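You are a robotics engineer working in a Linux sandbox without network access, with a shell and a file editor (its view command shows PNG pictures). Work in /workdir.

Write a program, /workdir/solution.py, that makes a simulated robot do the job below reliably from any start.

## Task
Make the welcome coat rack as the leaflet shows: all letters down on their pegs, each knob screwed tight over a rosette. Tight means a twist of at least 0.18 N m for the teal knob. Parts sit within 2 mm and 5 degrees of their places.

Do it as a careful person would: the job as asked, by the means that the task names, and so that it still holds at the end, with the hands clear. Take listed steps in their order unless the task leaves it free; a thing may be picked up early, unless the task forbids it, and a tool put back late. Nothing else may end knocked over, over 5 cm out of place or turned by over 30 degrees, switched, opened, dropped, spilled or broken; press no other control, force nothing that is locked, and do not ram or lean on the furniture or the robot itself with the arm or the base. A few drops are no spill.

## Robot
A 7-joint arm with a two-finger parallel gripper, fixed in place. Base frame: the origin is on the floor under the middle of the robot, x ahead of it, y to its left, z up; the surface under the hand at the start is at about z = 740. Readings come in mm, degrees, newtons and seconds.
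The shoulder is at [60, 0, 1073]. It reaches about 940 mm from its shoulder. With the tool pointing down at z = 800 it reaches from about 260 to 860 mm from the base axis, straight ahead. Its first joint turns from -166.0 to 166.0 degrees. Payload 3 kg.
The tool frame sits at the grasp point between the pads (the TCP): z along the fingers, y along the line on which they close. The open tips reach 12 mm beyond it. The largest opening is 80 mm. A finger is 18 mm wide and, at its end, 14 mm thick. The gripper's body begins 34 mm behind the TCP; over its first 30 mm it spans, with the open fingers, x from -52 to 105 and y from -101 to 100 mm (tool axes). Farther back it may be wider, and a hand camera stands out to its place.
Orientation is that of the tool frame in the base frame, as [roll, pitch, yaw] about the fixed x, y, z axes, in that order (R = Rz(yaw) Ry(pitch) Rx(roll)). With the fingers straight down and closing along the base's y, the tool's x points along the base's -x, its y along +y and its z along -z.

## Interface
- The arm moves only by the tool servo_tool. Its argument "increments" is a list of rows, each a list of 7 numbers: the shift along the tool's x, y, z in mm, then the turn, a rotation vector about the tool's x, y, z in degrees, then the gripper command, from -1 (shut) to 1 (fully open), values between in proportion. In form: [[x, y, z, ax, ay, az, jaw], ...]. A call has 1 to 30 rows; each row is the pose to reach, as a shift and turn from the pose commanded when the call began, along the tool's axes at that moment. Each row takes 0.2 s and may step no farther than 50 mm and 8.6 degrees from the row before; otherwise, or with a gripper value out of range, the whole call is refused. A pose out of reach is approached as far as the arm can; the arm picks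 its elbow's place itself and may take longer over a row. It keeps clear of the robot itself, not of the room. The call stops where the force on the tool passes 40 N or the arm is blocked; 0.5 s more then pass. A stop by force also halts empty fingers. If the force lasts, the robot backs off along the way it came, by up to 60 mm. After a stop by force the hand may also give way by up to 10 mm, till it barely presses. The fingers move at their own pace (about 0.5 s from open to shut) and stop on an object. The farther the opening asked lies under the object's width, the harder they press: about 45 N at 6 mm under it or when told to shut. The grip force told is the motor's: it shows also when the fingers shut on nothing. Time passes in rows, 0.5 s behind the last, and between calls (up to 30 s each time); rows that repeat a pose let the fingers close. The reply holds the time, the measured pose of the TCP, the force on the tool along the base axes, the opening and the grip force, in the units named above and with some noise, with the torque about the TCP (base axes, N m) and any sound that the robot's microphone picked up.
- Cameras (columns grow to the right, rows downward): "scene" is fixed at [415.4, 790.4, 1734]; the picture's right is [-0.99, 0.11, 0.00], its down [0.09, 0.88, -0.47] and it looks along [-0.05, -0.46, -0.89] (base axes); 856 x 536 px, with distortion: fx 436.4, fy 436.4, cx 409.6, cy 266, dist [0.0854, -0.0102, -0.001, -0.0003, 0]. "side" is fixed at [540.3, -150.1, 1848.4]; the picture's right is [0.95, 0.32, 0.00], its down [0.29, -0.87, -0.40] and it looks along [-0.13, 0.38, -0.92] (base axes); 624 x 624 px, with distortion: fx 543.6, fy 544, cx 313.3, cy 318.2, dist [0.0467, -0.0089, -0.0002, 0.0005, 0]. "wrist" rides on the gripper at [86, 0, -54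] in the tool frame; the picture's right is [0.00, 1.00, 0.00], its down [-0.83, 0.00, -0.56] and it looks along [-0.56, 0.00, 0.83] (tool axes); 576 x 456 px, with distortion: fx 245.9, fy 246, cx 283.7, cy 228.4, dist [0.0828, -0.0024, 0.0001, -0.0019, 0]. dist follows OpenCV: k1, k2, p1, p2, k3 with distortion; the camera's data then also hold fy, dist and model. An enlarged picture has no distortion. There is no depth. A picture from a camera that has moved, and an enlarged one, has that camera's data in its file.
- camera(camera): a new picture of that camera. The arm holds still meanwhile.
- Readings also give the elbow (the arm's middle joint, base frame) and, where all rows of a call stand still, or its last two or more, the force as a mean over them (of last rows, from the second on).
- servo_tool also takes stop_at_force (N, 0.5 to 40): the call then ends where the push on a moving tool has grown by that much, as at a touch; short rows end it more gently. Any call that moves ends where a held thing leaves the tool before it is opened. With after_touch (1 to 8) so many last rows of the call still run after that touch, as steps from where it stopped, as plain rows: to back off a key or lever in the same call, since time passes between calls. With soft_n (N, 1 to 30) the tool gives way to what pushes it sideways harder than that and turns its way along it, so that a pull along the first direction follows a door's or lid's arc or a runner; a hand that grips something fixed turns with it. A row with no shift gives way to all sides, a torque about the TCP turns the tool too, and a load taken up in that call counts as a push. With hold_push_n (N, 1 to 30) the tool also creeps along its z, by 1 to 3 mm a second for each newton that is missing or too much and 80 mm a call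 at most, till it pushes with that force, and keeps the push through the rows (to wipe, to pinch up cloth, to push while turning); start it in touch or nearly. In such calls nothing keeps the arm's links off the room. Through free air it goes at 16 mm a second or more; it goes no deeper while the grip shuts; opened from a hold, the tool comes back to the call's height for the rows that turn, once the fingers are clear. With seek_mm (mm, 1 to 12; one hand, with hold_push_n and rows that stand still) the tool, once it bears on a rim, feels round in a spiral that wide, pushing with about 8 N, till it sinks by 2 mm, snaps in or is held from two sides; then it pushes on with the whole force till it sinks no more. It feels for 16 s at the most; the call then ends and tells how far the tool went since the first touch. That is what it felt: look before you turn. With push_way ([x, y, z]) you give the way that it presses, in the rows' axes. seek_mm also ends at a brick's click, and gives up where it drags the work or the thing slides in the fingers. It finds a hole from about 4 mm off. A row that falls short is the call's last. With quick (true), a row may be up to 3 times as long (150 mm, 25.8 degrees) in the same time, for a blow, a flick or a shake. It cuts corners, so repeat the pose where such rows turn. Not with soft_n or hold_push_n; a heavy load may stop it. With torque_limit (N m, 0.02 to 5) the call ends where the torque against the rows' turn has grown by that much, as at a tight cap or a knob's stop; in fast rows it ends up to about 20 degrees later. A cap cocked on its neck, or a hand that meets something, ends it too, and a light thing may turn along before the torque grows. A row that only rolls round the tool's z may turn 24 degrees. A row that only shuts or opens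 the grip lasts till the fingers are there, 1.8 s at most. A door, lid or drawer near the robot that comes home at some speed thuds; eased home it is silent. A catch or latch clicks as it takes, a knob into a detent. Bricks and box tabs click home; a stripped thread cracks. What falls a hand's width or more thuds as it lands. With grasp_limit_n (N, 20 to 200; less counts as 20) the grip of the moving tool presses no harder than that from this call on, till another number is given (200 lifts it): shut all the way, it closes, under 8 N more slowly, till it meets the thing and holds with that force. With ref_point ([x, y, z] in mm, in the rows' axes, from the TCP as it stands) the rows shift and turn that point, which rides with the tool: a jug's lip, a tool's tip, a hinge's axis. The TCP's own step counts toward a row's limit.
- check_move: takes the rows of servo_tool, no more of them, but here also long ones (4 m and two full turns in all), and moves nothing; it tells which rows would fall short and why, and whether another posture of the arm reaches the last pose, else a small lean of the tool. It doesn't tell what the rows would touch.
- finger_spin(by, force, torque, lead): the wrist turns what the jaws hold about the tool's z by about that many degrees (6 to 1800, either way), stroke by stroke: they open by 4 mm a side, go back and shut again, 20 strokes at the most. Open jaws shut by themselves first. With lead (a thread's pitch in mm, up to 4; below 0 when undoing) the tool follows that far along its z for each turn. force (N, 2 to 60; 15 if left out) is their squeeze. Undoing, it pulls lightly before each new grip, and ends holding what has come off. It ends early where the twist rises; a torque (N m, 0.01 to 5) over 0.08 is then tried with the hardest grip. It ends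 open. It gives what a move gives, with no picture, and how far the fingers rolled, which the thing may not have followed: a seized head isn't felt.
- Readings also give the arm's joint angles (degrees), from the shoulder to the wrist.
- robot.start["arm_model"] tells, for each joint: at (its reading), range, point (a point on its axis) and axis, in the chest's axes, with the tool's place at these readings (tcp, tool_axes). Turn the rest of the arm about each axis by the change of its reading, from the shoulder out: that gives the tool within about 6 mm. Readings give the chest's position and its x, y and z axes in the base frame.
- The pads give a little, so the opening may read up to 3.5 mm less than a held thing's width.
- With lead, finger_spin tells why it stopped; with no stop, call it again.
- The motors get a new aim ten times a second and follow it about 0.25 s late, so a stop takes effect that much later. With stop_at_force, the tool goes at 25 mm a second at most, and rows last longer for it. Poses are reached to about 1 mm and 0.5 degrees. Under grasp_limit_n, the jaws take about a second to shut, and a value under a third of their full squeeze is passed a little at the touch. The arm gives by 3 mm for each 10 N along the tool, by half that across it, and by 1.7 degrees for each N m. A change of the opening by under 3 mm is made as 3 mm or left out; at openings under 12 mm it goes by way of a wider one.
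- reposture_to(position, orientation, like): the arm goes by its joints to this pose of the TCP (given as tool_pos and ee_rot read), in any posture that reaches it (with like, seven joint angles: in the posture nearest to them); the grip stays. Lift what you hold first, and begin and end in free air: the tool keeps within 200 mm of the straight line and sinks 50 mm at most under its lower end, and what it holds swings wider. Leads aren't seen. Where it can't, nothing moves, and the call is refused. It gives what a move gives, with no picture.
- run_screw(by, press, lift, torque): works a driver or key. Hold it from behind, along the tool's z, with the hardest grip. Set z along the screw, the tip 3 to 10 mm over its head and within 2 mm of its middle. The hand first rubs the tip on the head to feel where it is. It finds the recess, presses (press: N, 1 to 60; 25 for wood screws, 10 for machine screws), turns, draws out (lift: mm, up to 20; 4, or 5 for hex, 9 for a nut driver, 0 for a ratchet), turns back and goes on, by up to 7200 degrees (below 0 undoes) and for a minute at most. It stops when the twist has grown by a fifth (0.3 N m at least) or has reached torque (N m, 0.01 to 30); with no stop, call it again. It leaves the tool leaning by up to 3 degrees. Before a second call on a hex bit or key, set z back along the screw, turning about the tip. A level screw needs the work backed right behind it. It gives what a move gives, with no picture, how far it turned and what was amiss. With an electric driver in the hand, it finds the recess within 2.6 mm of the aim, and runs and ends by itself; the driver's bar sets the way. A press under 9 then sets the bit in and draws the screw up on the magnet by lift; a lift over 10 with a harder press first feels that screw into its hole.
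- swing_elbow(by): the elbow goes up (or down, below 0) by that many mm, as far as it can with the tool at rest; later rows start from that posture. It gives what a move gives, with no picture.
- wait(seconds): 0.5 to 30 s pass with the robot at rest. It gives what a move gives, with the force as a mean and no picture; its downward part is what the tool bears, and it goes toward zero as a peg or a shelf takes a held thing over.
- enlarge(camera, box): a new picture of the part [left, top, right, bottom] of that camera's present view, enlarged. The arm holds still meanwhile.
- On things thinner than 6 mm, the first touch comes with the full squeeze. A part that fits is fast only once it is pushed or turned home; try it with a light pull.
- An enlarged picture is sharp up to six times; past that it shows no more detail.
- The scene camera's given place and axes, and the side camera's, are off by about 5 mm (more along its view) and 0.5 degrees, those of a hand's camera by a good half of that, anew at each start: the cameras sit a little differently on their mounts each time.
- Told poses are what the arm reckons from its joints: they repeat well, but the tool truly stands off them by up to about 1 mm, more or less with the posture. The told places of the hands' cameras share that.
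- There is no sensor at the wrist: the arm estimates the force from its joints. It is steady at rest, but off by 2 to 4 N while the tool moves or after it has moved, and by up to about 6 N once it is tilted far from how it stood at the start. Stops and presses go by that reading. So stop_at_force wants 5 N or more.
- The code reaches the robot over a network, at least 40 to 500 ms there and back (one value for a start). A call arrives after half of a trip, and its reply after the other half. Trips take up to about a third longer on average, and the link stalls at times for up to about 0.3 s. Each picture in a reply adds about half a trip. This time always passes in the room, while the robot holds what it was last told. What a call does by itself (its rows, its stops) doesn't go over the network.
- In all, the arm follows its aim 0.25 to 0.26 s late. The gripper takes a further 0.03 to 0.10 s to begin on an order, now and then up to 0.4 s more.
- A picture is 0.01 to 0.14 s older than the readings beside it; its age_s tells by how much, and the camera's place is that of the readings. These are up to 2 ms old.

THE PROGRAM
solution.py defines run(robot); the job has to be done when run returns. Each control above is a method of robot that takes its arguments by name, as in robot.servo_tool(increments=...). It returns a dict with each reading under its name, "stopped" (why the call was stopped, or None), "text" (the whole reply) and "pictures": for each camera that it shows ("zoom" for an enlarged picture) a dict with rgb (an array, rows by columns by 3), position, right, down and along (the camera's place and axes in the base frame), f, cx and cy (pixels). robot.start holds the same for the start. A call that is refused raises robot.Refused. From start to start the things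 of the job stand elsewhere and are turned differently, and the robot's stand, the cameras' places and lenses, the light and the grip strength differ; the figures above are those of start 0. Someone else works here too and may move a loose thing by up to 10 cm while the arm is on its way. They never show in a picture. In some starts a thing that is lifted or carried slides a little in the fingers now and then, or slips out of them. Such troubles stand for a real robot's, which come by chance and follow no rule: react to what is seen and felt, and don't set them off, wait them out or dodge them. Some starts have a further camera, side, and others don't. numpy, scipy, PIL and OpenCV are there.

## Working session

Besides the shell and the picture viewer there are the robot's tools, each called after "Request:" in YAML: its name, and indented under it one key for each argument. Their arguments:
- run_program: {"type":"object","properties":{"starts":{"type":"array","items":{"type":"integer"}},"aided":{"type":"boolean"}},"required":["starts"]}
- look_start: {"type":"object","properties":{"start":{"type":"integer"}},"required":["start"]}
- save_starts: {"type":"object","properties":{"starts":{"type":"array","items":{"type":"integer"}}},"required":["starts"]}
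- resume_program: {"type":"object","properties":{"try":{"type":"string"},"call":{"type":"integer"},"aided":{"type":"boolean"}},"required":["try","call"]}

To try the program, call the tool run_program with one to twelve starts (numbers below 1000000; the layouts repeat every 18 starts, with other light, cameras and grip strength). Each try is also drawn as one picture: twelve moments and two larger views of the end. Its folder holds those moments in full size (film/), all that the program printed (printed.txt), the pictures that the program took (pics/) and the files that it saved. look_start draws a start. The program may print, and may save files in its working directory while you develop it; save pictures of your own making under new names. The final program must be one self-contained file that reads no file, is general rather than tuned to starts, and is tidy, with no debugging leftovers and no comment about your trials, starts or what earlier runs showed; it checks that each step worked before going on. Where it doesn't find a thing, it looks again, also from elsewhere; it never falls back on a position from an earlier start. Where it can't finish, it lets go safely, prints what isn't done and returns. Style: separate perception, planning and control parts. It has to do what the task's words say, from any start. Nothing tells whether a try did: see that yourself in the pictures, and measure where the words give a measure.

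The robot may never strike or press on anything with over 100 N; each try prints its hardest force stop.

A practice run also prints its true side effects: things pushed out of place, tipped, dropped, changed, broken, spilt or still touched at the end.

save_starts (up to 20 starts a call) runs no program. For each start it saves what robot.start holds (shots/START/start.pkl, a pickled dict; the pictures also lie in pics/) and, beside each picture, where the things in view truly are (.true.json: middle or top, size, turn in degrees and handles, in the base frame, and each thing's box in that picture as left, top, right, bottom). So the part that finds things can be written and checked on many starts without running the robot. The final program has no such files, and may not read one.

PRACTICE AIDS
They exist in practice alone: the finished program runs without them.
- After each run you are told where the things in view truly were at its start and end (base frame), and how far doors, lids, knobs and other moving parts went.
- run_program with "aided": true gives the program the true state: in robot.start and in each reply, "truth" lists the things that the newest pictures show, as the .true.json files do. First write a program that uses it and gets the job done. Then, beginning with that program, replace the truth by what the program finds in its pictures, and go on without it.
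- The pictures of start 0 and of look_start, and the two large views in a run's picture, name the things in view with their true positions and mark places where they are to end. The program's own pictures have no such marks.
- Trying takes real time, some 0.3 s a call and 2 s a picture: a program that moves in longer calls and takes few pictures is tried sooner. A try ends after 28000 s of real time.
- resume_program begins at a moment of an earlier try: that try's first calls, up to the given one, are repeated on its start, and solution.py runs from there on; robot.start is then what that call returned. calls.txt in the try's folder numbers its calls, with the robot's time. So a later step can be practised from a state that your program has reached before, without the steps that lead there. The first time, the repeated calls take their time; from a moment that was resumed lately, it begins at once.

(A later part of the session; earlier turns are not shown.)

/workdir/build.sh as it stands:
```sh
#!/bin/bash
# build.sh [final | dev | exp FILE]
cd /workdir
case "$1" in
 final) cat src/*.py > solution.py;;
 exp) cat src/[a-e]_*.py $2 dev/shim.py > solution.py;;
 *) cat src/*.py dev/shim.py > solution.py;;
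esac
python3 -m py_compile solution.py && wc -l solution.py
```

```bash
cd /workdir && cat src/c_perception.py
```

```text
# ======================================================================================
# Perception: from pictures to poses
# ======================================================================================

TABLE_HEIGHT = 740.0
WOOD_TONE = np.array([4.79, 4.56, 4.23])


def told_pose(picture):
    axes = np.column_stack([picture["right"], picture["down"], picture["along"]])
    return make_pose(picture["position"], Rotation.from_matrix(axes).as_matrix())


class View:
    """A picture with its camera's geometry, and the solids known to stand in its way."""

    def __init__(self, picture, pose=None, screens=()):
        self.pose = told_pose(picture) if pose is None else pose
        self.focal = np.array([picture["f"], picture.get("fy", picture["f"])])
        self.centre = np.array([picture["cx"], picture["cy"]])
        self.lens = picture.get("dist", np.zeros(5))
        self.size = np.array(picture["rgb"].shape[1::-1])
        self.screens = list(screens)
        self.light = picture["rgb"].astype(np.float32) + 8
        tone = np.log(self.light[::2, ::2])
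        wood = tone[(np.abs(np.diff(tone - WOOD_TONE)) < 0.14).all(axis=2)]
        self.wood = np.median(wood, axis=0) if len(wood) > 800 else WOOD_TONE

    @property
    def eye(self):
        return self.pose[:3, 3]

    def project(self, points):
        local = (points - self.eye) @ self.pose[:3, :3]
        x, y = np.clip(local[:, :2] / np.maximum(local[:, 2:], 1e-3), -2.5, 2.5).T
        k1, k2, p1, p2, k3 = self.lens
        r2 = x * x + y * y
        gain = 1 + r2 * (k1 + r2 * (k2 + r2 * k3))
        bent = np.c_[x * gain + 2 * p1 * x * y + p2 * (r2 + 2 * x * x),
                     y * gain + 2 * p2 * x * y + p1 * (r2 + 2 * y * y)]
        return bent * self.focal + self.centre

    def shows(self, points, screens=()):
        """For each point, whether it is in the picture and behind nothing that is known."""
        pixels = self.project(points)
        seen = ((pixels > 4) & (pixels < self.size - 5)).all(axis=1)
        for screen in [*self.screens, *screens]:
            seen[seen] = ~screen.hides(points[seen], self.eye)
        return seen

    def colours(self, pixels):
        return np.stack([map_coordinates(self.light[..., channel], [pixels[..., 1], pixels[..., 0]],
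                                         order=1, mode="nearest") for channel in range(3)], axis=-1)

    def tones(self, points):
        """The logarithm of each point's colour, relative to that of the table's wood."""
        return np.log(self.colours(self.project(points))) - self.wood

    def contrast(self, pixels, normals, offsets):
        """How sharply the colour changes along each normal, at each of the evenly spaced offsets."""
        colours = self.colours(pixels[:, None] + offsets[None, :, None] * normals[:, None])
        pitch = offsets[1] - offsets[0]
        slope = gaussian_filter1d(colours, 0.7 / pitch, axis=1, order=1, mode="nearest") / pitch
        slope /= colours.mean(axis=1, keepdims=True)
        grey = slope.mean(axis=2, keepdims=True)
        return np.linalg.norm(0.3 * grey + 1.5 * (slope - grey), axis=2)


# ---- fitting a shape's edges to a picture

EDGE_CONTRAST = 0.02


@dataclass
class Fit:
    pose: np.ndarray
    support: float = 0.0
    edge_count: int = 0
    information: np.ndarray = None


def expected_edges(view, shape, pose, pivot, screens):
    """The shape's visible edges: pixels, normals, expected scatter, and how steps of the pivot
    frame move each along its normal."""
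    points, along, slack = shape.edges(apply(invert(pose), view.eye))
    points, along = apply(pose, points), along @ pose[:3, :3].T
    seen = view.shows(points, screens)
    points, along, slack = points[seen], along[seen], slack[seen]
    pixels = view.project(points)
    normals = unit(view.project(points + 0.1 * along) - pixels)[:, ::-1] * [1, -1]
    local = apply(invert(pivot), points)
    motion = np.column_stack([((view.project(apply(nudged(pivot, 0.01 * step), local)) - pixels)
                               * normals).sum(axis=1) * 100 for step in np.eye(6)])
    scatter = np.hypot(0.5, slack * np.linalg.norm(motion[:, :3], axis=1))
    return pixels, normals, scatter, motion


def best_step(view, pixels, normals, motion, spread):
    """Of many steps scattered by spread, the one that lays the most edges on contrast."""
    steps = np.random.default_rng(0).normal(size=(3000, 6)) * spread
    steps[:1000] *= np.linspace(0, 1, 1000)[:, None]
    shifts = steps @ motion.T
    reach = min(math.ceil(np.abs(shifts).max()) + 2, 80)
    contrast = view.contrast(pixels, normals, np.arange(-reach, reach + 0.1, 0.5))
    merit = gaussian_filter1d(contrast / (contrast + 2 * EDGE_CONTRAST), 1 + 0.2 * shifts.std(), axis=1)
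    index = np.clip(np.round(2 * (shifts + reach)).astype(int), 0, 4 * reach)
    return steps[merit[np.arange(len(pixels)), index].sum(axis=1).argmax()]


def nearest_edges(view, pixels, normals, reach):
    """For each expected edge, the offset of the real one beside it; NaN where there is none."""
    offsets = np.arange(-reach.max() - 2, reach.max() + 2, 0.25)
    contrast = view.contrast(pixels, normals, offsets)
    before, here, after = contrast[:, :-2], contrast[:, 1:-1], contrast[:, 2:]
    nearness = np.maximum(1 - (offsets[1:-1] / reach[:, None]) ** 2, 0)
    merit = np.sqrt(here) * nearness * ((here >= before) & (here > after) & (here > EDGE_CONTRAST))
    best = np.arange(len(pixels)), merit.argmax(axis=1)
    bend = np.minimum((before - 2 * here + after)[best], -1e-9)
    found = offsets[1:-1][best[1]] + 0.125 * (before - after)[best] / bend
    return np.where(merit[best] > 0, found, np.nan)


def fit_shape(view, shape, guess, spread, pivot=None, screens=(), search=True):
    """The pose near the guess at which the shape's edges lie on the picture's.

    spread gives the doubt about the guess, as a step of the pivot frame (the shape's own if none)."""
    pivot = guess if pivot is None else pivot
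    hold, spread = invert(pivot) @ guess, np.maximum(spread, 1e-3)
    moved = pivot
    for stage in [1.0, 0.4] * search + [None] * 3:
        pixels, normals, scatter, motion = expected_edges(view, shape, moved @ hold, moved, screens)
        if len(pixels) < 20:
            return Fit(guess)
        if stage:
            moved = nudged(moved, best_step(view, pixels, normals, motion, stage * spread))
            continue
        offsets = nearest_edges(view, pixels, normals, 1.5 + 2.5 * scatter)
        found = np.isfinite(offsets)
        rows, targets = (motion / scatter[:, None])[found], (offsets / scatter)[found]
        drift, step = step_between(pivot, moved), np.zeros(6)
        for _ in range(6):
            weighted = rows / (1 + (targets - rows @ step) ** 2)[:, None]
            information = weighted.T @ rows
            step = np.linalg.solve(information + np.diag(spread ** -2),
                                   weighted.T @ targets - drift / spread ** 2)
        moved = nudged(moved, step)
    support = (np.abs(targets - rows @ step) < 1).sum() / len(pixels)
    return Fit(moved @ hold, support, len(pixels), information)


def mount_correction(views, fits):
    """How the hand camera truly sits against its told place, and where the plank truly lies, from
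    fits of the plank in several uncorrected views."""
    level = fits[0].pose
    level = level_pose(*level[:2, 3], TABLE_HEIGHT + PLANK_THICKNESS, heading(level[:3, 0]))
    doubt = np.array([3, 3, 3, 0.4, 0.4, 0.4, 50, 50, 1.0, 0.05, 0.05, 10])
    roots = [np.linalg.cholesky(np.linalg.inv(np.linalg.inv(fit.information) + np.diag(
        [0.02, 0.02, 0.02, 0.001, 0.001, 0.001]))).T for fit in fits]

    def misfit(values):
        plank = nudged(level, values[6:])
        return np.concatenate([values / doubt] + [
            root @ step_between(fit.pose, view.pose @ invert(nudged(view.pose, values[:6])) @ plank)
            for view, fit, root in zip(views, fits, roots)])

    values = least_squares(misfit, np.zeros(12), loss="soft_l1", f_scale=2.0).x
    return values[:6], nudged(level, values[6:])


# ---- finding things in a map of the table

class Overhead:
    """Views blended into a map of a level patch, as if seen from straight above."""

    def __init__(self, views, frame, size, grain, screens=()):
        self.frame, self.grain = frame, grain
        self.half = np.ceil(np.divide(size, 2 * grain)).astype(int)
        xs, ys = np.meshgrid(*(np.arange(-n, n + 1) * grain for n in self.half))
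        self.points = apply(frame, at_height(np.c_[xs.ravel(), ys.ravel()], 0))
        total, weight = np.zeros((xs.size, 3)), np.zeros(xs.size)
        for view in views:
            seen = view.shows(self.points, screens)
            sight = view.eye - self.points[seen]
            worth = (sight[:, 2] / (sight ** 2).sum(axis=1) * 300) ** 6
            total[seen] += view.tones(self.points[seen]) * worth[:, None]
            weight[seen] += worth
        self.seen = (weight > 0).reshape(xs.shape)
        tone = total / np.maximum(weight, 1e-30)[:, None]
        self.red, self.green, self.blue = np.float32(tone.T.reshape(3, *xs.shape))

    def stencil(self, draw, size, yaw):
        """The values of draw at the points of a square patch that is turned by yaw."""
        count = math.ceil(size / 2 / self.grain)
        xs, ys = np.meshgrid(*[np.arange(-count, count + 1) * self.grain] * 2)
        return np.float32(draw(np.stack([xs, ys], axis=-1) @ turn([0, 0, yaw])[:2, :2]))

    def matches(self, layer, draw, size, yaws, least, apart, normalised=False):
        """The (score, pose) of places where the layer looks like draw, best first. draw gives +1
        on the thing, -1 around it and 0 elsewhere."""
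        best, best_yaw = np.full(layer.shape, -np.inf), np.zeros(layer.shape)
        for yaw in yaws:
            stencil = self.stencil(draw, size, yaw)
            inside, around = np.float32(stencil > 0), np.float32(stencil < 0)
            score = self.mean(layer, inside) - self.mean(layer, around)
            if normalised:
                both, share = inside + around, inside.sum() / (inside + around).sum()
                variance = self.mean(layer ** 2, both) - self.mean(layer, both) ** 2
                score *= np.sqrt(share * (1 - share) / (variance + 0.01))
            best_yaw[score > best] = yaw
            best = np.maximum(best, score)
        found = []
        while best.max() > least and len(found) < 12:
            row, column = np.unravel_index(best.argmax(), best.shape)
            place = (np.array([column, row]) - self.half) * self.grain
            found.append((best.max(), self.frame @ level_pose(*place, 0, best_yaw[row, column])))
            cv2.circle(best, (int(column), int(row)), int(apart / self.grain), -np.inf, -1)
        return found

    @staticmethod
    def mean(layer, mask):
        return cv2.filter2D(layer, -1, mask / mask.sum(), borderType=cv2.BORDER_CONSTANT)


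def framed_box(points, half, border):
    beyond = (np.abs(points) - half).max(axis=-1)
    return 2.0 * (beyond < 0) - (beyond < border)


def find_plank(views, around, size, shoulder):
    """The plank's rough pose in a square about a point, turned with its pegs away from the robot."""
    top = Overhead(views, level_pose(*around[:2], TABLE_HEIGHT + PLANK_THICKNESS), (size, size), 4.0)
    blueness = np.clip(top.blue - top.red - 0.45, -0.4, 0.4) * top.seen
    found = top.matches(blueness, lambda p: framed_box(p, PLANK_HALF, 30), 580, range(0, 180, 2), 0.3, size)
    if not found:
        return None
    pose = found[0][1]
    return pose if pose[:3, 1] @ (pose[:3, 3] - shoulder) > 0 else pose @ level_pose(0, 0, 0, 180)


@dataclass
class Table:
    """The table top: a frame at its middle, turned about like the plank, and half its sides."""
    frame: np.ndarray
    half: np.ndarray

    def margin(self, points):
        """How far inside the edges each point lies."""
        return (self.half - np.abs(apply(invert(self.frame), points)[..., :2])).min(axis=-1)


def find_table(views, plank):
    frame = shifted(plank @ level_pose(0, 100, 0), -PLANK_THICKNESS * UP)
    top = Overhead(views, frame, (1500, 1100), 3.0)
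    wood = top.seen & (np.abs(top.red - top.blue) < 0.22) & (top.red > -0.9)
    wood = cv2.morphologyEx(np.uint8(wood), cv2.MORPH_OPEN, np.ones((7, 7)))
    wood[PLANK.solid.at(plank).grown(40).distance(top.points).reshape(wood.shape) < 0] = 1
    labels = cv2.connectedComponents(wood)[1]
    cells = np.argwhere(labels == labels[top.half[1] - round(100 / top.grain), top.half[0]])
    points = (cells[:, ::-1] - top.half) * top.grain
    boxes = {yaw: np.percentile(points @ turn([0, 0, yaw])[:2, :2], [0.3, 99.7], axis=0)
             for yaw in np.arange(-25, 25.1, 0.5)}
    yaw = min(boxes, key=lambda yaw: np.prod(np.diff(boxes[yaw], axis=0)))
    low, high = boxes[yaw]
    return Table(frame @ level_pose(0, 0, 0, yaw) @ level_pose(*(low + high) / 2, 0), (high - low) / 2 + 3)


def find_leaflet(views, plank):
    """The pose of the middle of the leaflet's lower edge, which stands behind the plank."""
    frame = shifted(plank @ level_pose(0, 190, 0), -PLANK_THICKNESS * UP)
    top = Overhead(views, frame, (900, 420), 3.0, [PLANK.solid.at(plank)])
    paper = np.clip(top.blue, 0, 0.7) * top.seen

    def lower_margin(points):
        points = points - [0, 9]
        return framed_box(points, (LEAFLET_HALF_WIDTH, 9), 24) * (points[..., 1] < 9)

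    found = top.matches(paper, lower_margin, 490, range(-30, 31), 0.3, 900)
    return found[0][1] if found else None


def letter_stencil(kind):
    slab = SHAPES[kind].pieces[0]
    return lambda points: 2.0 * slab.covers(points) - (SHAPES[kind].solid.distance(
        np.dstack([points, np.ones(points.shape[:2])])) < 7)


def disc_stencil(radius):
    return lambda points: (2.0 * (np.linalg.norm(points, axis=-1) < radius)
                           - (np.linalg.norm(points, axis=-1) < radius + 8))


def likely_places(views, table, screens):
    """The (score, kind, rough pose) of all that looks like a part lying on the table."""
    def overhead(height):
        top = Overhead(views, shifted(table.frame, height * UP), 2 * table.half + 60, 2.0, screens)
        return top, top.seen & (table.margin(top.points) > -5).reshape(top.seen.shape)

    top, valid = overhead(LETTER_THICKNESS)
    pale = np.clip(top.blue, 0, 1.2) * valid
    found = {kind: top.matches(pale, letter_stencil(kind), 106, range(0, 360, 6), 0.6, 40, True)
             for kind in LETTER_OUTLINES}
    top, valid = overhead(8.0)
    gold = np.clip(np.minimum(top.green - top.blue, top.red - top.green + 0.35), 0, 0.3) / 0.3
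    found["rosette"] = top.matches(gold * valid, disc_stencil(24), 66, [0], 0.4, 40)
    top, valid = overhead(27.0)
    warmth, yellowness = top.red - top.green, top.green - top.blue
    teal = np.clip(np.minimum(0.57 * yellowness - 0.82 * warmth, -warmth), 0, 0.15) / 0.15
    found["knob"] = top.matches(teal * valid, disc_stencil(18), 54, [0], 0.4, 34)
    return [(score, kind, shifted(pose, (table.frame[2, 3] - pose[2, 3]) * UP))
            for kind, places in found.items() for score, pose in places]


def clearest_views(views, point, screens):
    """The views that show a point, those with the nearest and steepest look at it first."""
    def worth(view):
        sight = view.eye - point
        return sight[2] / (sight @ sight)

    around = point + at_height(arc(30, 30, count=6), 10)
    return sorted((view for view in views if view.shows(around, screens).sum() >= 4), key=worth, reverse=True)


YAW_GUESSES = {"O": range(0, 180, 15), "rosette": (0, 10, 20)}
LEAST_MERIT = {"rosette": 1.0, "knob": 1.0}


def fit_lying(view, kind, guess, doubt, screens):
    """The fit of a part that stands level at the guess's height, about doubt mm from the guess."""
    spread = np.array([doubt, doubt, 0.1, 0.05, 0.05, 0.0 if kind == "knob" else 4.0])
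    return max((fit_shape(view, SHAPES[kind], guess @ level_pose(0, 0, 0, yaw), spread, screens=screens)
                for yaw in YAW_GUESSES.get(kind, (0,))), key=lambda fit: fit.support)


def find_parts(views, table, screens, wanted):
    """The parts on the table, as many of each kind as the list of wanted kinds has."""
    guesses = []
    for score, kind, pose in likely_places(views, table, screens):
        for view in clearest_views(views, pose[:3, 3], screens)[:2]:
            fit = fit_lying(view, kind, pose, 3.0, screens)
            if score + fit.support > LEAST_MERIT.get(kind, 1.3):
                guesses.append((score + fit.support, Part(kind, fit.pose)))
    distinct, parts = [], []
    for _, part in sorted(guesses, key=lambda guess: -guess[0]):
        if all(level_distance(part.pose, other.pose) > 35 for other in distinct):
            distinct.append(part)
            if sum(other.kind == part.kind for other in parts) < wanted.count(part.kind):
                parts.append(part)
    return parts
```

```bash
cd /workdir && cat src/d_planning.py
```

```text
# ======================================================================================
# Planning: which part, which grip, which way
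# ======================================================================================

# ---- the arm's reach
#
# A stance is a pose of the hand as [x, y, z, roll, tilt x, tilt y]. Roll is the heading of the tool's x
# against the direction from the shoulder, so that a line between stances never winds up the wrist.

SHOULDER = np.array([60.0, 0.0, 1073.0])
FINGERS_DOWN = turn([180, 0, 0])
MIDDLE_ROLL = 225.0
ROLL_RANGE = 165.0
FOREARM = turn([0, 33, 0])[:, 0]
UPPER_ARM_LENGTH, FOREARM_LENGTH = 326.6, 392.8
WRIST_REACH = 715.0
NEAREST_REACH = 250.0


def hand_pose(position, yaw, pitch=0.0):
    return make_pose(position, turn([0, 0, yaw]) @ FINGERS_DOWN @ turn([0, pitch, 0]))


def to_stance(pose, near_roll=MIDDLE_ROLL):
    level = pose[:3, :3] @ FINGERS_DOWN.T
    yaw = math.degrees(math.atan2(level[1, 0] - level[0, 1], level[0, 0] + level[1, 1]))
    roll = (yaw - heading(pose[:3, 3] - SHOULDER) - near_roll + 180) % 360 - 180 + near_roll
    return np.r_[pose[:3, 3], roll, turn_vector(turn([0, 0, -yaw]) @ level)[:2]]


def to_pose(stance):
    yaw = heading(stance[:3] - SHOULDER) + stance[3]
    return make_pose(stance[:3], turn([0, 0, yaw]) @ turn([*stance[4:], 0]) @ FINGERS_DOWN)


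def stance_from(start, pose):
    """The stance of a pose; close to the start's roll it keeps to the start's winding."""
    stance = to_stance(pose, start[3])
    return stance if abs(stance[3] - start[3]) < 25 else to_stance(pose)


def row_count(start, end, pace):
    """How many rows a line between stances takes, at pace mm a row and a matching rate of turn."""
    change = end - start
    swing = heading(end[:3] - SHOULDER) - heading(start[:3] - SHOULDER)
    turning = math.hypot(abs(change[3]) + abs((swing + 180) % 360 - 180), *change[4:])
    return max(math.ceil(np.linalg.norm(change[:3]) / pace), math.ceil(turning / 7.0), 1)


def glide(start, end, pace):
    return [to_pose(stance) for stance in np.linspace(start, end, row_count(start, end, pace) + 1)[1:]]


def wrist_frame(pose):
    """The tool frame turned about its z, so that its x points the way the forearm does."""
    down = pose[:3, 2]
    forearm = turn([0, 0, heading(pose[:3, 3] - 207 * down - SHOULDER)]) @ FOREARM
    out = unit(forearm - (forearm @ down) * down)
    return make_pose(pose[:3, 3], np.column_stack([out, np.cross(down, out), down]))


def spare_reach(pose):
    """By how many mm the pose lies inside the arm's reach. Close by, the wrist's bend limits the tilt."""
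    wrist = apply(wrist_frame(pose), [-88, 0, -207]) - SHOULDER
    stretch = np.linalg.norm(wrist)
    kink = (FOREARM_LENGTH ** 2 + stretch ** 2 - UPPER_ARM_LENGTH ** 2) / (2 * FOREARM_LENGTH * stretch)
    forearm_dip = angle_between(wrist, UP) - 78 + math.degrees(math.acos(min(kink, 1.0)))
    tool_dip = math.degrees(math.atan2(-pose[2, 2], pose[:2, 2] @ unit(wrist[:2])))
    return min(WRIST_REACH - stretch, np.linalg.norm(pose[:2, 3] - SHOULDER[:2]) - NEAREST_REACH,
               4 * (tool_dip - forearm_dip + 25))


def spare_roll(pose):
    """By how many degrees the last joint stays inside its range."""
    roll, twist = to_stance(pose)[3], -heading(pose[:3, 0] @ wrist_frame(pose)[:3, :3])
    return ROLL_RANGE - abs(roll + (twist - roll + 180) % 360 - 180 - MIDDLE_ROLL)


# ---- grips

LOOK_HEIGHT = 42.0

# Where on a part the pads close (x, y), along which heading, and on what width; the best first.
PINCHES = {
    "W": [(-21.75, 0, 90, 56), (21.75, 0, 90, 56), (0, 22, 0, 71.6)],
    "E": [(-4, 0, 90, 56), (-11, 0, 90, 56), (9, 0, 90, 56), (-3.5, 0, 0, 34.2),
          (-0.55, -20, 0, 40.1), (-0.55, 20, 0, 40.1)],
    "L": [(-11, 0, 90, 56), (-0.3, -21, 0, 37), (-12.2, 14, 0, 13.2)],
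    "C": [(0, 0, across, 55.5) for across in (90, 80, 100, 70, 110, 60, 120, 50, 130)],
    "O": [(0, 0, across, 55.2) for across in sorted(range(0, 180, 10), key=lambda a: abs(a - 90))],
    "M": [(-22, 0, 90, 56), (22, 0, 90, 56), (0, 0, 0, 60.1), (0, -18, 0, 60.1), (0, 18, 0, 60.1)],
    "rosette": [(0, 0, across, 47.1) for across in range(15, 180, 30)],
    "knob": [(0, 0, across, 36.1) for across in range(0, 180, 10)],
}
PITCHES = (0, 12, -12, 22, -22, 30, 36, 42, 47)


@dataclass(eq=False)
class Grip:
    """The tool's pose in a part's frame, and the width between the pads there."""
    pose: np.ndarray
    width: float
    cost: float = 0.0
    hooks: bool = False

    @property
    def opening(self):
        return min(self.width + 12, 80.0)

    def fits(self, gap):
        """Whether shut fingers that read this gap hold the part as meant."""
        return -4.5 < gap - self.width < 2.5


def make_grips(kind, pitches):
    grips = []
    for (rank, (x, y, across, width)), side, pitch in itertools.product(
            enumerate(PINCHES[kind]), (-90, 90), pitches):
        lean = math.radians(abs(pitch))
        height = 22.5 if kind == "knob" else 2.3 + (FINGERTIP - 5) * math.cos(lean) + 9 * math.sin(lean)
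        pose = hand_pose([x, y, height], across + side, pitch) @ make_pose([0, 0, -5])
        grips.append(Grip(pose, width, abs(pitch) / 8 + (0 if kind in ROUND_KINDS else 0.4 * rank)))
    return grips


def catching_spots(kind, pull):
    """Where a fingertip's corner can drag a flat part along pull: in a hole or behind an inner wall,
    with so much of the part ahead of it that it does not tip."""
    slab, solid = SHAPES[kind].pieces[0], SHAPES[kind].solid
    beside = (slab.points + 4.5 * slab.out)[::3]
    inner = beside[(solid.distance(at_height(beside, 1)) < 0) & ~slab.covers(beside)]
    spots = np.vstack([LETTER_HOLES.get(kind, (0, 0)), inner])
    return spots[slab.covers(spots + 6.5 * pull) & (solid.distance(at_height(spots + 14 * pull, 1)) < 0)]


def make_hooks(kind, pull):
    """The grips that set the lowest corner of one open fingertip in a catching spot."""
    top, grips = SHAPES[kind].corners[:, 2].max(), []
    for yaw, pitch, lean in itertools.product((-20, -10, 0, 10, 20), (27, 35, 43), (-15, -8, 8, 15)):
        pose = nudged(hand_pose([0, 0, top - 1], heading(-pull) + yaw, pitch), [0, 0, 0, lean, 0, 0])
        pose = pose @ make_pose([9, -math.copysign(54, lean), -FINGERTIP])
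        for x, y in catching_spots(kind, pull):
            off_centre = abs(x * pull[1] - y * pull[0])
            cost = 12 + pitch / 16 + abs(yaw) / 20 + off_centre / 10
            grips.append(Grip(shifted(pose, [x, y, 0]), 80.0, cost, hooks=True))
    return grips


UPRIGHT_GRIPS = {kind: make_grips(kind, (0,)) for kind in PINCHES}
ALL_GRIPS = {kind: make_grips(kind, PITCHES) for kind in PINCHES}


@functools.lru_cache(maxsize=None)
def hand_cluster(opening):
    return Cluster(hand_solids(opening) + HAND_FITTINGS)


def clearance(obstacles, hand, pose):
    return min(obstacles.clearance(hand, pose), obstacles.clearance(WRIST, wrist_frame(pose)))


def awkwardness(obstacles, pose, opening, spare=0.0):
    """The cost of taking hold or letting go at a tool pose: infinite if the hand can't, with spare
    mm of room left over."""
    reach = spare_reach(pose) - 4 * spare
    if reach < 0 or (roll := spare_roll(pose) - 2 * spare) < 0:
        return math.inf
    room = min(clearance(obstacles, hand_cluster(opening), shifted(pose, rise * UP))
               for rise in (0, LOOK_HEIGHT)) - spare
    if room < 0:
        return math.inf
    return max(0, 8 - room) / 3 + max(0, 20 - reach) / 6 + max(0, 40 - roll) / 20


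# ---- the work place

@dataclass
class Bench:
    """All that is known of the work place."""
    plank: np.ndarray = None
    steps: list = field(default_factory=leaflet_steps)
    table: Table = None
    leaflet: np.ndarray = None
    loose: list = field(default_factory=list)

    @property
    def seats(self):
        return [seat for step in self.steps for seat in step]

    @property
    def hub(self):
        """A point before the plank, where the hand has room to turn."""
        return apply(self.plank, [0, -80, 0])

    def seat_pose(self, seat):
        return self.plank @ make_pose(seat.place)

    def seated_solids(self, beside=None):
        """The parts on the plank; given a seat, only those on other pins."""
        return [SHAPES[seat.kind].solid.at(self.seat_pose(seat)) for seat in self.seats
                if seat.filled and not (beside and seat.place[:2] == beside.place[:2])]

    def loose_solids(self, but=None):
        return [part.solid for part in self.loose if part is not but]

    def obstacles(self, but=None):
        """What the hand has to keep off, with the walls at the table's right and far edges."""
        right, far = self.table.half
        walls = [box_corners((right + 14, right + 400), (-far - 100, far), (0, 1000)),
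                 box_corners((-right, right), (far + 5, far + 400), (0, 1000))]
        pins = [pin.at(self.plank) for pin in PIN_SOLIDS]
        return Cluster([PLANK.solid.at(self.plank).grown(1), LEAFLET.at(self.leaflet).grown(4), *pins,
                        *self.seated_solids(), *(solid.grown(1.5) for solid in self.loose_solids(but)),
                        *(Solid.around(wall).at(self.table.frame) for wall in walls)])


# ---- choosing a transfer

@dataclass
class Transfer:
    """A part is taken with a grip and brought to a goal: its seat, or a better spot on the table."""
    part: Part
    grip: Grip
    goal: np.ndarray
    cost: float
    seat: Seat = None

    @property
    def pick_pose(self):
        return self.part.pose @ self.grip.pose


def cheapest(transfers):
    return min((transfer for transfer in transfers if transfer and transfer.cost < math.inf),
               key=lambda transfer: transfer.cost, default=None)


class Planner:
    """Chooses the transfers that lead to filling one seat."""

    def __init__(self, bench, seat):
        self.bench, self.seat = bench, seat
        self.endings = {}
        self.tried_poses = []

    def plan(self, roll, parts):
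        """The next transfer for a hand at this roll: one of the parts to the seat, else to a better
        spot, else a neighbour out of its way. None if there is none."""
        self.endings = self.find_endings()
        return (cheapest(self.direct(part, part.pose, roll) for part in parts)
                or cheapest(option for part in parts for option in (self.regrip(part), self.drag(part)))
                or cheapest(self.clearing(part, other) for part in parts for other in self.bench.loose
                            if 0 < level_distance(part.pose, other.pose) < 160))

    def find_endings(self):
        """For each upright grip, the (cost, goal, roll) of the ways in which it can seat the part."""
        kind, obstacles = self.seat.kind, self.bench.obstacles()
        endings = collections.defaultdict(list)
        for grip, yaw in itertools.product(UPRIGHT_GRIPS[kind], TWIN_YAWS.get(kind, (0,))):
            goal = self.bench.seat_pose(self.seat) @ level_pose(0, 0, 0, yaw)
            cost = awkwardness(obstacles, shifted(goal @ grip.pose, UP), grip.opening)
            roll = to_stance(goal @ grip.pose)[3]
            if cost < math.inf:
                endings[grip].append((cost + (abs(roll - 180) / 60 if kind in ROUND_KINDS else 0), goal, roll))
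        return endings

    def grip_cost(self, obstacles, pose, grip, spare=0.0):
        """The cost of using a grip at a tool pose; it rises with each earlier try close to that pose."""
        cost = awkwardness(obstacles, pose, grip.opening, spare) + grip.cost
        if cost < math.inf:
            changes = [np.abs(step_between(pose, tried)) for tried in self.tried_poses]
            cost += 2 * sum(change[:3].max() < 15 and change[3:].max() < 12 for change in changes)
        return cost

    def direct(self, part, pose, roll=MIDDLE_ROLL, spare=0.0):
        """The cheapest transfer straight to the seat, if the part lies at this pose."""
        obstacles, options = self.bench.obstacles(but=part), []
        for grip, ways in self.endings.items():
            pick_roll = to_stance(pose @ grip.pose)[3]
            cost = self.grip_cost(obstacles, pose @ grip.pose, grip, spare) + abs(pick_roll - roll) / 120
            options += [Transfer(part, grip, goal, cost + more + abs(end_roll - pick_roll) / 200, self.seat)
                        for more, goal, end_roll in ways]
        return cheapest(options)

    def regrip(self, part):
        return self.relocation(part, lambda goal: self.direct(part, goal, spare=5))

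    def clearing(self, part, other):
        return self.relocation(other, lambda goal: level_distance(goal, part.pose) > 170)

    def relocation(self, part, suits):
        """The cheapest transfer, with any grip, to a free spot on the table that suits."""
        obstacles = self.bench.obstacles(but=part)
        starts = [(self.grip_cost(obstacles, part.pose @ grip.pose, grip), grip) for grip in ALL_GRIPS[part.kind]]
        starts = sorted((start for start in starts if start[0] < math.inf), key=lambda start: start[0])
        return self.put_down(part, starts[:8], suits) if starts else None

    def put_down(self, part, starts, suits):
        """The cheapest transfer to a free spot that suits, with one of the sorted (cost, grip)."""
        obstacles, best = self.bench.obstacles(but=part), None
        for effort, goal in self.free_spots(part, obstacles):
            if best and effort + starts[0][0] > best.cost:
                break
            option = cheapest([best] + [
                Transfer(part, grip, goal, effort + cost + awkwardness(obstacles, goal @ grip.pose, grip.opening, 2))
                for cost, grip in starts])
            if option is not best and suits(goal):
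                best = option
        return best

    def free_spots(self, part, obstacles):
        """The (effort, pose) of clear places on the table for the part, the easiest first."""
        body = Cluster([SHAPES[part.kind].solid])
        toward = unit((self.bench.hub - part.pose[:3, 3]) * [1, 1, 0])
        turns = (0,) if part.kind in ROUND_KINDS else (0, 30, -30, 60, -60, 90, -90)
        bearings = (0, 25, -25, 50, -50, 85, -85, 125, -125, 180)
        ways = itertools.product((0, 35, 60, 90, 125, 170, 220, 280, 350), bearings, turns)
        for effort, distance, bearing, yaw in sorted(
                (d / 50 + abs(b) / 100 + abs(y) / 45, d, b, y) for d, b, y in ways if d or not b):
            place = part.pose[:3, 3] + distance * turn([0, 0, bearing]) @ toward
            goal = level_pose(*place[:2], self.bench.table.frame[2, 3], heading(part.pose[:3, 0]) + yaw)
            if self.bench.table.margin(goal[:3, 3]) > 55 and obstacles.clearance(body, goal) > 15:
                yield effort, goal

    def drag(self, part):
        """The cheapest way to draw a flat part nearer with a fingertip."""
        if part.kind == "knob":
            return None
        obstacles, body = self.bench.obstacles(but=part), Cluster([SHAPES[part.kind].solid])
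        outward, options = heading(part.pose[:3, 3] - SHOULDER), []
        for bearing in range(-45, 46, 15):
            pull = -turn([0, 0, outward + bearing])[:, 0]
            stroke = 0
            while stroke < 60 and obstacles.clearance(body, shifted(part.pose, (stroke + 10) * pull)) > 0:
                stroke += 10
            goal = shifted(part.pose, stroke * pull)
            if stroke < 20 or self.bench.table.margin(goal[:3, 3]) < 45:
                continue
            for grip in make_hooks(part.kind, pull @ part.pose[:3, :2]):
                cost = self.grip_cost(obstacles, part.pose @ grip.pose, grip) + abs(bearing) / 25 - stroke / 15
                if cost < math.inf:
                    options.append(Transfer(part, grip, goal, cost + awkwardness(obstacles, goal @ grip.pose, 80.0)))
        return cheapest(options)


# ---- choosing a route

def retreats(bench, place):
    """The place itself, and those to which the hand might draw in from it to turn or to cross over."""
    ways = [unit(bench.hub[:2] - place), -bench.leaflet[:2, 1], unit(SHOULDER[:2] - place)]
    return [place] + [place + length * way for way in ways for length in (50, 130, 250)]


def plan_route(bench, start, goal, opening, load=None):
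    """The stances by which the hand gets to a pose: up, across at the lowest clear height, and down.
    Near the leaflet or a wall it draws in to turn. load is a part in the tool frame."""
    end = stance_from(start, goal)
    hand = Cluster(hand_solids(opening) + HAND_FITTINGS + ([load.solid] if load else []))
    obstacles = bench.obstacles()

    @functools.lru_cache(maxsize=None)
    def risk(a, b):
        total = 0.0
        for pose in glide(np.array(a), np.array(b), 15) if a != b else []:
            room = clearance(obstacles, hand, pose)
            total += max(0, 10 - room) / 2 + 50 * max(0, -room, -spare_reach(pose))
            if total > 500:
                break
        return total

    options = []
    for rise, leave, arrive in itertools.product(
            (0, 15, 35, 60, 110), retreats(bench, start[:2]), retreats(bench, end[:2])):
        height = max(start[2], end[2]) + rise
        stops = [start, np.r_[start[:2], height, start[3:]], np.r_[leave, height, start[3:]],
                 np.r_[arrive, height, end[3:]], np.r_[end[:2], height, end[3:]], end]
        options.append((sum(row_count(a, b, 40) for a, b in zip(stops, stops[1:])) + rise / 4, stops))
    best_cost, best = math.inf, None
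    for cost, stops in sorted(options, key=lambda option: option[0]):
        for leg in (0, 4, 1, 3, 2):
            if cost < best_cost:
                cost += risk(tuple(stops[leg]), tuple(stops[leg + 1]))
        if cost < best_cost:
            best_cost, best = cost, stops
    return [b for a, b in zip(best, best[1:]) if np.abs(b - a).max() > 0.01]
```

```bash
cd /workdir && cat src/e_control.py
```

```text
# ======================================================================================
# Control: the arm, the fingers and the hand camera
# ======================================================================================

class Setback(Exception):
    """A step did not work."""


class Arm:
    """The robot, moved by poses in the base frame. load is the part it holds, in the tool frame."""

    def __init__(self, robot):
        self.robot = robot
        self.opening = 80.0
        self.load = None
        self.note(robot.start)
        self.mount = invert(self.pose) @ told_pose(robot.start["pictures"]["wrist"])

    def note(self, reply):
        """Keeps a reply's readings and returns why its call stopped, if it did."""
        self.pose = make_pose(reply["tool_pos"], Rotation.from_euler("xyz", reply["ee_rot"], True).as_matrix())
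        joints = reply["joint angles"]
        self.stance = to_stance(self.pose, 180 - joints[6] - joints[4] * math.cos(math.radians(joints[5])))
        self.wound_up = abs(joints[2]) > 45 or abs(joints[4]) > 90
        self.gap = reply["finger_gap"]
        return reply["stopped"]

    def order(self, control, **arguments):
        try:
            return self.note(control(**arguments))
        except self.robot.Refused as refusal:
            raise Setback(f"the robot refused a move: {refusal}") from refusal

    def follow(self, poses, **options):
        for first in range(0, len(poses), 30):
            rows = [[*step_between(self.pose, pose).tolist(), self.opening / 40 - 1]
                    for pose in poses[first:first + 30]]
            stopped = self.order(self.robot.servo_tool, increments=rows, **options)
            if stopped:
                return stopped
        return None

    def move_through(self, stances, pace=40.0):
        """Goes through free air from stance to stance, coming to rest at each."""
        for stance in stances:
            goal = to_pose(stance)
            for _ in range(2):
                if stopped := self.follow(glide(self.stance, stance, pace) + [goal]):
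                    raise Setback(stopped)
                if self.is_at(goal):
                    break
            else:
                raise Setback("the arm fell short of a pose")

    def move(self, pose, pace=40.0):
        self.move_through([stance_from(self.stance, pose)], pace)

    def swing_to(self, pose):
        """Goes through wide free air by the joints, to the posture that has the elbow straight up."""
        like = [heading(pose[:3, 3] - SHOULDER), 0, 0, 130, 0, 50, 180 - to_stance(pose)[3]]
        angles = Rotation.from_matrix(pose[:3, :3]).as_euler("xyz", True)
        with contextlib.suppress(self.robot.Refused):
            self.note(self.robot.reposture_to(position=pose[:3, 3].tolist(), orientation=angles.tolist(), like=like))
        if not self.is_at(pose):
            self.move(pose)

    def rise(self, height):
        self.move(shifted(self.pose, height * UP), 12.0)

    def settle(self, pose):
        """Reaches a pose closely; a small step away and back overcomes the joints' friction."""
        self.move(pose, 8.0)
        for _ in range(3):
            if level_distance(self.pose, pose) < 0.3:
                break
            self.follow([shifted(pose, 2 * UP), pose, pose])

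    def feel_toward(self, pose, pace, force):
        """Goes toward a pose till it gets there or feels that force."""
        self.follow(glide(self.stance, stance_from(self.stance, pose), pace) + [pose], stop_at_force=force)

    def seek_hole(self):
        """Feels round for the way in, from where the load bears on its pins, and pushes it home."""
        self.follow([self.pose] * 5, hold_push_n=15, seek_mm=4)

    def is_at(self, pose):
        return np.abs(step_between(self.pose, pose)).max() < 3

    def height_over(self, pose):
        return self.pose[2, 3] - pose[2, 3]

    def set_opening(self, opening):
        self.opening = opening
        self.follow([self.pose] * 3)

    def spin(self, angle, twist):
        """Turns a knob clockwise, stroke by stroke; tells whether it resisted with that twist."""
        stopped = self.order(self.robot.finger_spin, by=angle, lead=THREAD_PITCH, torque=twist)
        self.opening, self.load = self.gap, None
        if stopped and "twist" not in stopped:
            raise Setback(stopped)
        return bool(stopped)

    def look(self, camera="wrist"):
        picture = self.robot.camera(camera=camera)["pictures"][camera]
        screens = [solid.grown(1.5).at(self.pose) for solid in hand_solids(self.gap + 4.5)]
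        return View(picture, self.pose @ self.mount if camera == "wrist" else None, screens)
```

```bash
cd /workdir && cat src/f_job.py
```

```text
# ======================================================================================
# The job
# ======================================================================================

SURVEY_HEIGHT = 1045.0
LEAST_SUPPORT = 0.55

# Places in the plank's frame from which the hand camera looks at the table: a round, and a second one.
TABLE_VIEWPOINTS = [[(-300, -120), (-300, 70), (-20, 50), (240, 50), (240, -120)],
                    [(300, -40), (120, -150), (-160, -150), (-380, -30), (-200, 150)]]
# The same for the plank, as x, y, z, yaw and pitch of the hand.
PLANK_VIEWPOINTS = [(0, -20, 178, -90, 10), (0, -45, 88, -90, 28), (-110, -20, 98, 0, 0), (110, -20, 98, 180, 0)]


class Scout:
    """Looks at the work place and keeps the bench up to date."""

    def __init__(self, arm):
        self.arm = arm
        self.bench = Bench()

    def look_down(self, point):
        """A view from high over a point, or from as near to it as the arm gets."""
        outward = heading(point - SHOULDER)
        pose = hand_pose([*point[:2], SURVEY_HEIGHT], outward + 180)
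        while spare_reach(pose) < 25:
            far = level_distance(pose, make_pose(SHOULDER)) > 2 * NEAREST_REACH
            pose = shifted(pose, turn([0, 0, outward]) @ [-10 if far else 10, 0, 0])
        self.arm.swing_to(pose)
        view = self.arm.look()
        if self.arm.load:
            view.screens.append(self.arm.load.solid.at(self.arm.pose).grown(3))
        return view

    def locate_plank(self):
        """Finds the plank, and returns the view that shows it."""
        start = self.arm.pose[:3, 3]
        for bearing in (0, 30, -30):
            if bearing or self.bench.plank is None:
                aside = SHOULDER + 380 * turn([0, 0, heading(start - SHOULDER) + bearing])[:, 0]
                rough = find_plank([self.look_down(aside), self.arm.look("scene")], start, 1700, SHOULDER)
            else:
                rough = self.bench.plank
            if rough is None:
                continue
            view = self.look_down(apply(rough, [-20, -130, 0]))
            rough = find_plank([view], rough[:3, 3], 900, SHOULDER)
            if rough is not None and self.refit_plank(view, rough, 5.0):
                return view
        raise Setback("the plank can't be found")

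    def refit_plank(self, view, guess, doubt, screens=()):
        """Fits the plank about doubt mm from the guess; tells whether it is there."""
        spread = np.array([doubt, doubt, 1.5, 0.2, 0.2, doubt / 5])
        rack = Rack([seat for seat in self.bench.seats if seat.filled])
        fit = fit_shape(view, rack, guess, spread, screens=screens)
        if fit.support > LEAST_SUPPORT:
            self.bench.plank = fit.pose
        return fit.support > LEAST_SUPPORT

    def plank_views(self):
        for x, y, z, yaw, pitch in PLANK_VIEWPOINTS:
            self.arm.move(self.bench.plank @ hand_pose([x, y, z], yaw, pitch))
            yield self.arm.look()

    def calibrate(self):
        """Finds how the camera sits on the hand, from how the plank looks from several sides."""
        self.locate_plank()
        views = list(self.plank_views())
        fits = [fit_shape(view, PLANK, self.bench.plank, np.array([3, 3, 2, 0.3, 0.3, 0.6])) for view in views]
        if min(fit.support for fit in fits) < LEAST_SUPPORT:
            raise Setback("the plank is not where it was")
        correction, self.bench.plank = mount_correction(views, fits)
        self.arm.mount = nudged(self.arm.mount, correction)

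    def survey(self):
        """Finds the plank, the table, the leaflet and the parts that are still to be fitted."""
        bench, views = self.bench, [self.locate_plank()]
        wanted = [seat.kind for seat in bench.seats if not seat.filled]
        if self.arm.load:
            wanted.remove(self.arm.load.kind)
        for viewpoints in TABLE_VIEWPOINTS:
            views += [self.look_down(apply(bench.plank, [x, y, 0])) for x, y in viewpoints]
            bench.table = bench.table or find_table(views, bench.plank)
            bench.leaflet = find_leaflet(views, bench.plank)
            if bench.leaflet is not None:
                screens = [LEAFLET.at(bench.leaflet).grown(8), PLANK.solid.at(bench.plank), *bench.seated_solids()]
                bench.loose = find_parts(views, bench.table, screens, wanted)
                if len(bench.loose) == len(wanted):
                    return
        if bench.leaflet is None:
            raise Setback("the leaflet can't be found")

    def sight(self, part, doubt=3.0):
        """Finds a loose part exactly, from close by."""
        bench = self.bench
        screens = [LEAFLET.at(bench.leaflet), PLANK.solid.at(bench.plank), *bench.loose_solids(but=part)]
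        fit = fit_lying(self.arm.look(), part.kind, part.pose, doubt, screens)
        if fit.support < LEAST_SUPPORT:
            raise Setback(f"the {part.kind} is not where it was")
        part.pose = nearest_twin(part.kind, fit.pose, part.pose)

    def sight_load(self, view):
        """Finds how the load sits in the fingers."""
        load, tool = self.arm.load, self.arm.pose
        for slip in (1, 3):
            fit = fit_shape(view, SHAPES[load.kind], tool @ load.pose, slip * np.array([2, 0.5, 2, 0.5, 4, 0.5]), tool)
            if fit.support > LEAST_SUPPORT:
                load.pose = invert(tool) @ fit.pose
                return
        raise Setback(f"the {load.kind} has slipped in the fingers")

    def align(self):
        """Finds both the load and the plank under it in one picture."""
        view = self.arm.look()
        self.sight_load(view)
        if not self.refit_plank(view, self.bench.plank, 2.0, [self.arm.load.solid.at(self.arm.pose).grown(2)]):
            raise Setback("the plank is not where it was")

    def is_seated(self, seat, goal, view):
        """Whether the view shows the seat's part at its goal, a pose in the plank's frame."""
        plank = self.bench.plank
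        screens = self.bench.seated_solids(beside=seat)
        fit = fit_shape(view, SHAPES[seat.kind], plank @ goal, np.array([1, 1, 1.5, 0.5, 0.5, 0.5]), screens=screens)
        miss = step_between(plank @ goal, fit.pose)
        return fit.support > LEAST_SUPPORT and np.linalg.norm(miss[:3]) < 2 and np.abs(miss[3:]).max() < 5


TOUCH = 10.0
PARK_HEIGHT = 900.0
TIGHT_TWISTS = (0.26, 0.26, 0.26, 0.26, 0.26, 0.21)


class Job:
    """Fills the seats one after the other."""

    def __init__(self, robot):
        self.arm = Arm(robot)
        self.scout = Scout(self.arm)
        self.bench = self.scout.bench
        self.grip = None
        self.taken_from = None

    def assemble(self):
        self.prepare()
        for seat in self.bench.seats:
            self.fill(seat)

    def prepare(self):
        for tries_left in (2, 1, 0):
            try:
                self.arm.rise(SURVEY_HEIGHT - self.arm.pose[2, 3])
                self.scout.calibrate()
                self.scout.survey()
                return
            except Setback:
                if not tries_left:
                    raise

    def fill(self, seat):
        planner, setback = Planner(self.bench, seat), None
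        for _ in range(14):
            try:
                if setback:
                    self.recover(planner)
                    setback = None
                transfer = self.approach(planner)
                planner.tried_poses.append(transfer.pick_pose)
                self.carry_out(transfer)
            except Setback as trouble:
                setback = trouble
            if seat.filled:
                return
        raise setback or Setback(f"the {seat.kind} stays out of reach")

    def recover(self, planner):
        """Backs off, looks at everything anew, and lays down what is still in the hand."""
        self.back_off()
        self.scout.survey()
        if self.arm.load:
            self.put_back(planner)

    def put_back(self, planner):
        part = Part(self.arm.load.kind, self.taken_from)
        transfer = planner.put_down(part, [(0.0, self.grip)], lambda goal: True)
        if transfer is None:
            raise Setback("there is no free spot on the table")
        self.lay_down(transfer)

    def back_off(self):
        """Goes up to where the hand is clear of everything."""
        arm = self.arm
        if arm.load and not self.grip.fits(arm.gap):
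            arm.load = None
        if not arm.load and arm.opening == 0:
            arm.set_opening(self.grip.opening)
        if arm.pose[2, 3] < PARK_HEIGHT - LOOK_HEIGHT:
            arm.rise(LOOK_HEIGHT)
        self.park(180)

    def park(self, roll):
        """Brings the hand over the hub at that roll, with the elbow straight up."""
        def over_hub(angle):
            return to_pose(np.r_[self.bench.hub[:2], PARK_HEIGHT, np.clip(angle, 75, 375), 0, 0])

        if self.arm.pose[2, 3] < SURVEY_HEIGHT - 20:
            self.follow_route(over_hub(self.arm.stance[3]))
        self.arm.swing_to(over_hub(roll))

    def follow_route(self, pose):
        arm = self.arm
        opening = self.grip.width if arm.load else arm.opening
        arm.move_through(plan_route(self.bench, arm.stance, pose, opening, arm.load))

    def travel(self, pose):
        if self.arm.wound_up or self.arm.pose[2, 3] > SURVEY_HEIGHT - 20:
            self.park(to_stance(pose)[3])
        self.follow_route(pose)

    def approach(self, planner):
        """Brings the open hand over the next part to move, and returns the transfer for it."""
        for _ in range(4):
            parts = [part for part in self.bench.loose if part.kind == planner.seat.kind]
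            transfer = planner.plan(self.arm.stance[3], parts)
            if transfer is None:
                raise Setback(f"no {planner.seat.kind} is within reach")
            planned = transfer.pick_pose
            self.arm.opening = transfer.grip.opening
            self.travel(shifted(planned, LOOK_HEIGHT * UP))
            self.scout.sight(transfer.part)
            cost = awkwardness(self.bench.obstacles(but=transfer.part), transfer.pick_pose, transfer.grip.opening, -0.7)
            if cost < math.inf and np.abs(step_between(planned, transfer.pick_pose)).max() < 10:
                return transfer
        raise Setback(f"the {planner.seat.kind} can't be made out")

    def carry_out(self, transfer):
        self.grip = transfer.grip
        if transfer.grip.hooks:
            self.draw_nearer(transfer)
            return
        self.reach_down(transfer.pick_pose)
        self.take(transfer.part)
        if transfer.seat:
            self.seat_load(transfer.seat, invert(self.bench.plank) @ transfer.goal)
        else:
            self.lay_down(transfer)

    def reach_down(self, pose):
        self.arm.move(shifted(pose, 30 * UP), 12.0)
        self.arm.feel_toward(pose, 4.0, TOUCH)
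        if self.arm.height_over(pose) > 2:
            raise Setback("the fingers met something on their way down")

    def draw_nearer(self, transfer):
        """Presses a fingertip's corner lightly into a hollow of the part, and drags it along."""
        arm, part, hook = self.arm, transfer.part, transfer.pick_pose
        self.reach_down(shifted(hook, 6 * UP))
        arm.settle(shifted(hook, 6 * UP))
        arm.feel_toward(shifted(hook, -7 * UP), 1.2, 0.6 * TOUCH)
        start, stroke = shifted(arm.pose, -1.5 * UP), transfer.goal[:3, 3] - part.pose[:3, 3]
        arm.follow([shifted(start, share * stroke) for share in np.linspace(0, 1, 20)], stop_at_force=2 * TOUCH)
        part.pose = shifted(part.pose, (arm.pose - start)[:3, 3] * [1, 1, 0])
        arm.rise(LOOK_HEIGHT)
        self.scout.sight(part, 6.0)

    def take(self, part):
        arm = self.arm
        arm.set_opening(0)
        self.check_grip(part.kind)
        self.bench.loose.remove(part)
        self.taken_from = part.pose
        arm.load = Part(part.kind, invert(arm.pose) @ part.pose)
        arm.rise(LOOK_HEIGHT)
        self.check_grip(part.kind)

    def check_grip(self, kind):
        if not self.grip.fits(self.arm.gap):
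            raise Setback(f"the fingers have no proper hold of the {kind}")

    def let_go(self):
        self.arm.set_opening(self.grip.opening)
        self.arm.load = None

    def lay_down(self, transfer):
        arm, kind = self.arm, self.arm.load.kind
        self.travel(shifted(transfer.goal @ self.grip.pose, LOOK_HEIGHT * UP))
        self.check_grip(kind)
        with contextlib.suppress(Setback):
            self.scout.sight_load(arm.look())
        target = transfer.goal @ invert(arm.load.pose)
        arm.move(shifted(target, LOOK_HEIGHT * UP), 12.0)
        arm.feel_toward(shifted(target, 4 * UP), 4.0, TOUCH)
        if arm.height_over(target) < 6:
            arm.feel_toward(shifted(target, -2 * UP), 1.2, TOUCH)
        if arm.height_over(target) > 12:
            raise Setback(f"the {kind} met something on its way down")
        self.bench.loose.append(Part(kind, transfer.goal))
        self.let_go()
        arm.rise(LOOK_HEIGHT)

    def seat_load(self, seat, goal):
        """Puts the load on its pins; goal is its pose there, in the plank's frame."""
        arm = self.arm
        self.thread_on(seat, goal)
        if seat.kind == "knob":
            self.screw_tight(seat)
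        self.let_go()
        arm.rise(LOOK_HEIGHT)
        view = arm.look()
        self.scout.refit_plank(view, self.bench.plank, 2.0, [SHAPES[seat.kind].solid.at(self.bench.plank @ goal)])
        seat.filled = self.scout.is_seated(seat, goal, view)
        if not seat.filled:
            raise Setback(f"the {seat.kind} is not down in its place")

    def thread_on(self, seat, goal):
        """Lowers the load over its pins as far as it goes without turning."""
        arm, bench = self.arm, self.bench
        tips = (STUD if seat.kind in ROUND_KINDS else PEG)[-1][1] - seat.place[2]
        rest = THREAD_LENGTH if seat.kind == "knob" else 0.0
        hover = tips + (20 if seat.kind in ROUND_KINDS else 8)
        for _ in range(3):
            self.travel(shifted(bench.plank @ goal @ invert(arm.load.pose), hover * UP))
            self.check_grip(seat.kind)
            self.scout.align()
            target = bench.plank @ goal @ invert(arm.load.pose)
            if awkwardness(bench.obstacles(), shifted(target, (rest + 1) * UP), self.grip.opening, -2) == math.inf:
                raise Setback(f"the {seat.kind} has slipped in the fingers")
            arm.settle(shifted(target, (tips + 2.5) * UP))
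            arm.feel_toward(shifted(target, (rest - 6) * UP), 1.2, TOUCH)
            if rest + 1.2 < arm.height_over(target) < tips + 1.5:
                arm.seek_hole()
            self.check_grip(seat.kind)
            if -3 < arm.height_over(target) - rest < 1.5:
                return
            arm.rise(hover - arm.height_over(target))
        raise Setback(f"the {seat.kind} does not go on")

    def screw_tight(self, seat):
        arm = self.arm
        for twist in TIGHT_TWISTS:
            if arm.spin(720, twist) and arm.spin(90, twist):
                return
            centre = (self.bench.seat_pose(seat) @ self.grip.pose)[:3, 3]
            arm.settle(hand_pose(centre + THREAD_LENGTH / 3 * UP, heading(arm.pose[:3, 0])))
        raise Setback("the knob does not get tight")

    def withdraw(self):
        """Lets go of what the hand still holds, at a safe place, and takes the hand clear."""
        arm = self.arm
        if self.bench.leaflet is None:
            return
        with contextlib.suppress(Setback):
            self.back_off()
            if arm.load:
                self.put_back(Planner(self.bench, None))
        with contextlib.suppress(Setback):
            if arm.load:
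                arm.feel_toward(shifted(arm.pose, (TABLE_HEIGHT - arm.pose[2, 3]) * UP), 4.0, TOUCH)
                self.let_go()
                self.back_off()


def run(robot):
    job = Job(robot)
    try:
        job.assemble()
    except Setback as setback:
        print(f"Stopped: {setback}.")
    job.withdraw()
    missing = [seat.kind for seat in job.bench.seats if not seat.filled]
    print("Not fitted: " + ", ".join(missing) if missing else "The coat rack is finished.")
```

```bash
cd /workdir && ./build.sh dev && ls runs | tail -8
```

```text
1715 solution.py
015_start15
015_start17
015_start2
015_start5
015_start9
016_start1
016_start16
017_start16
```

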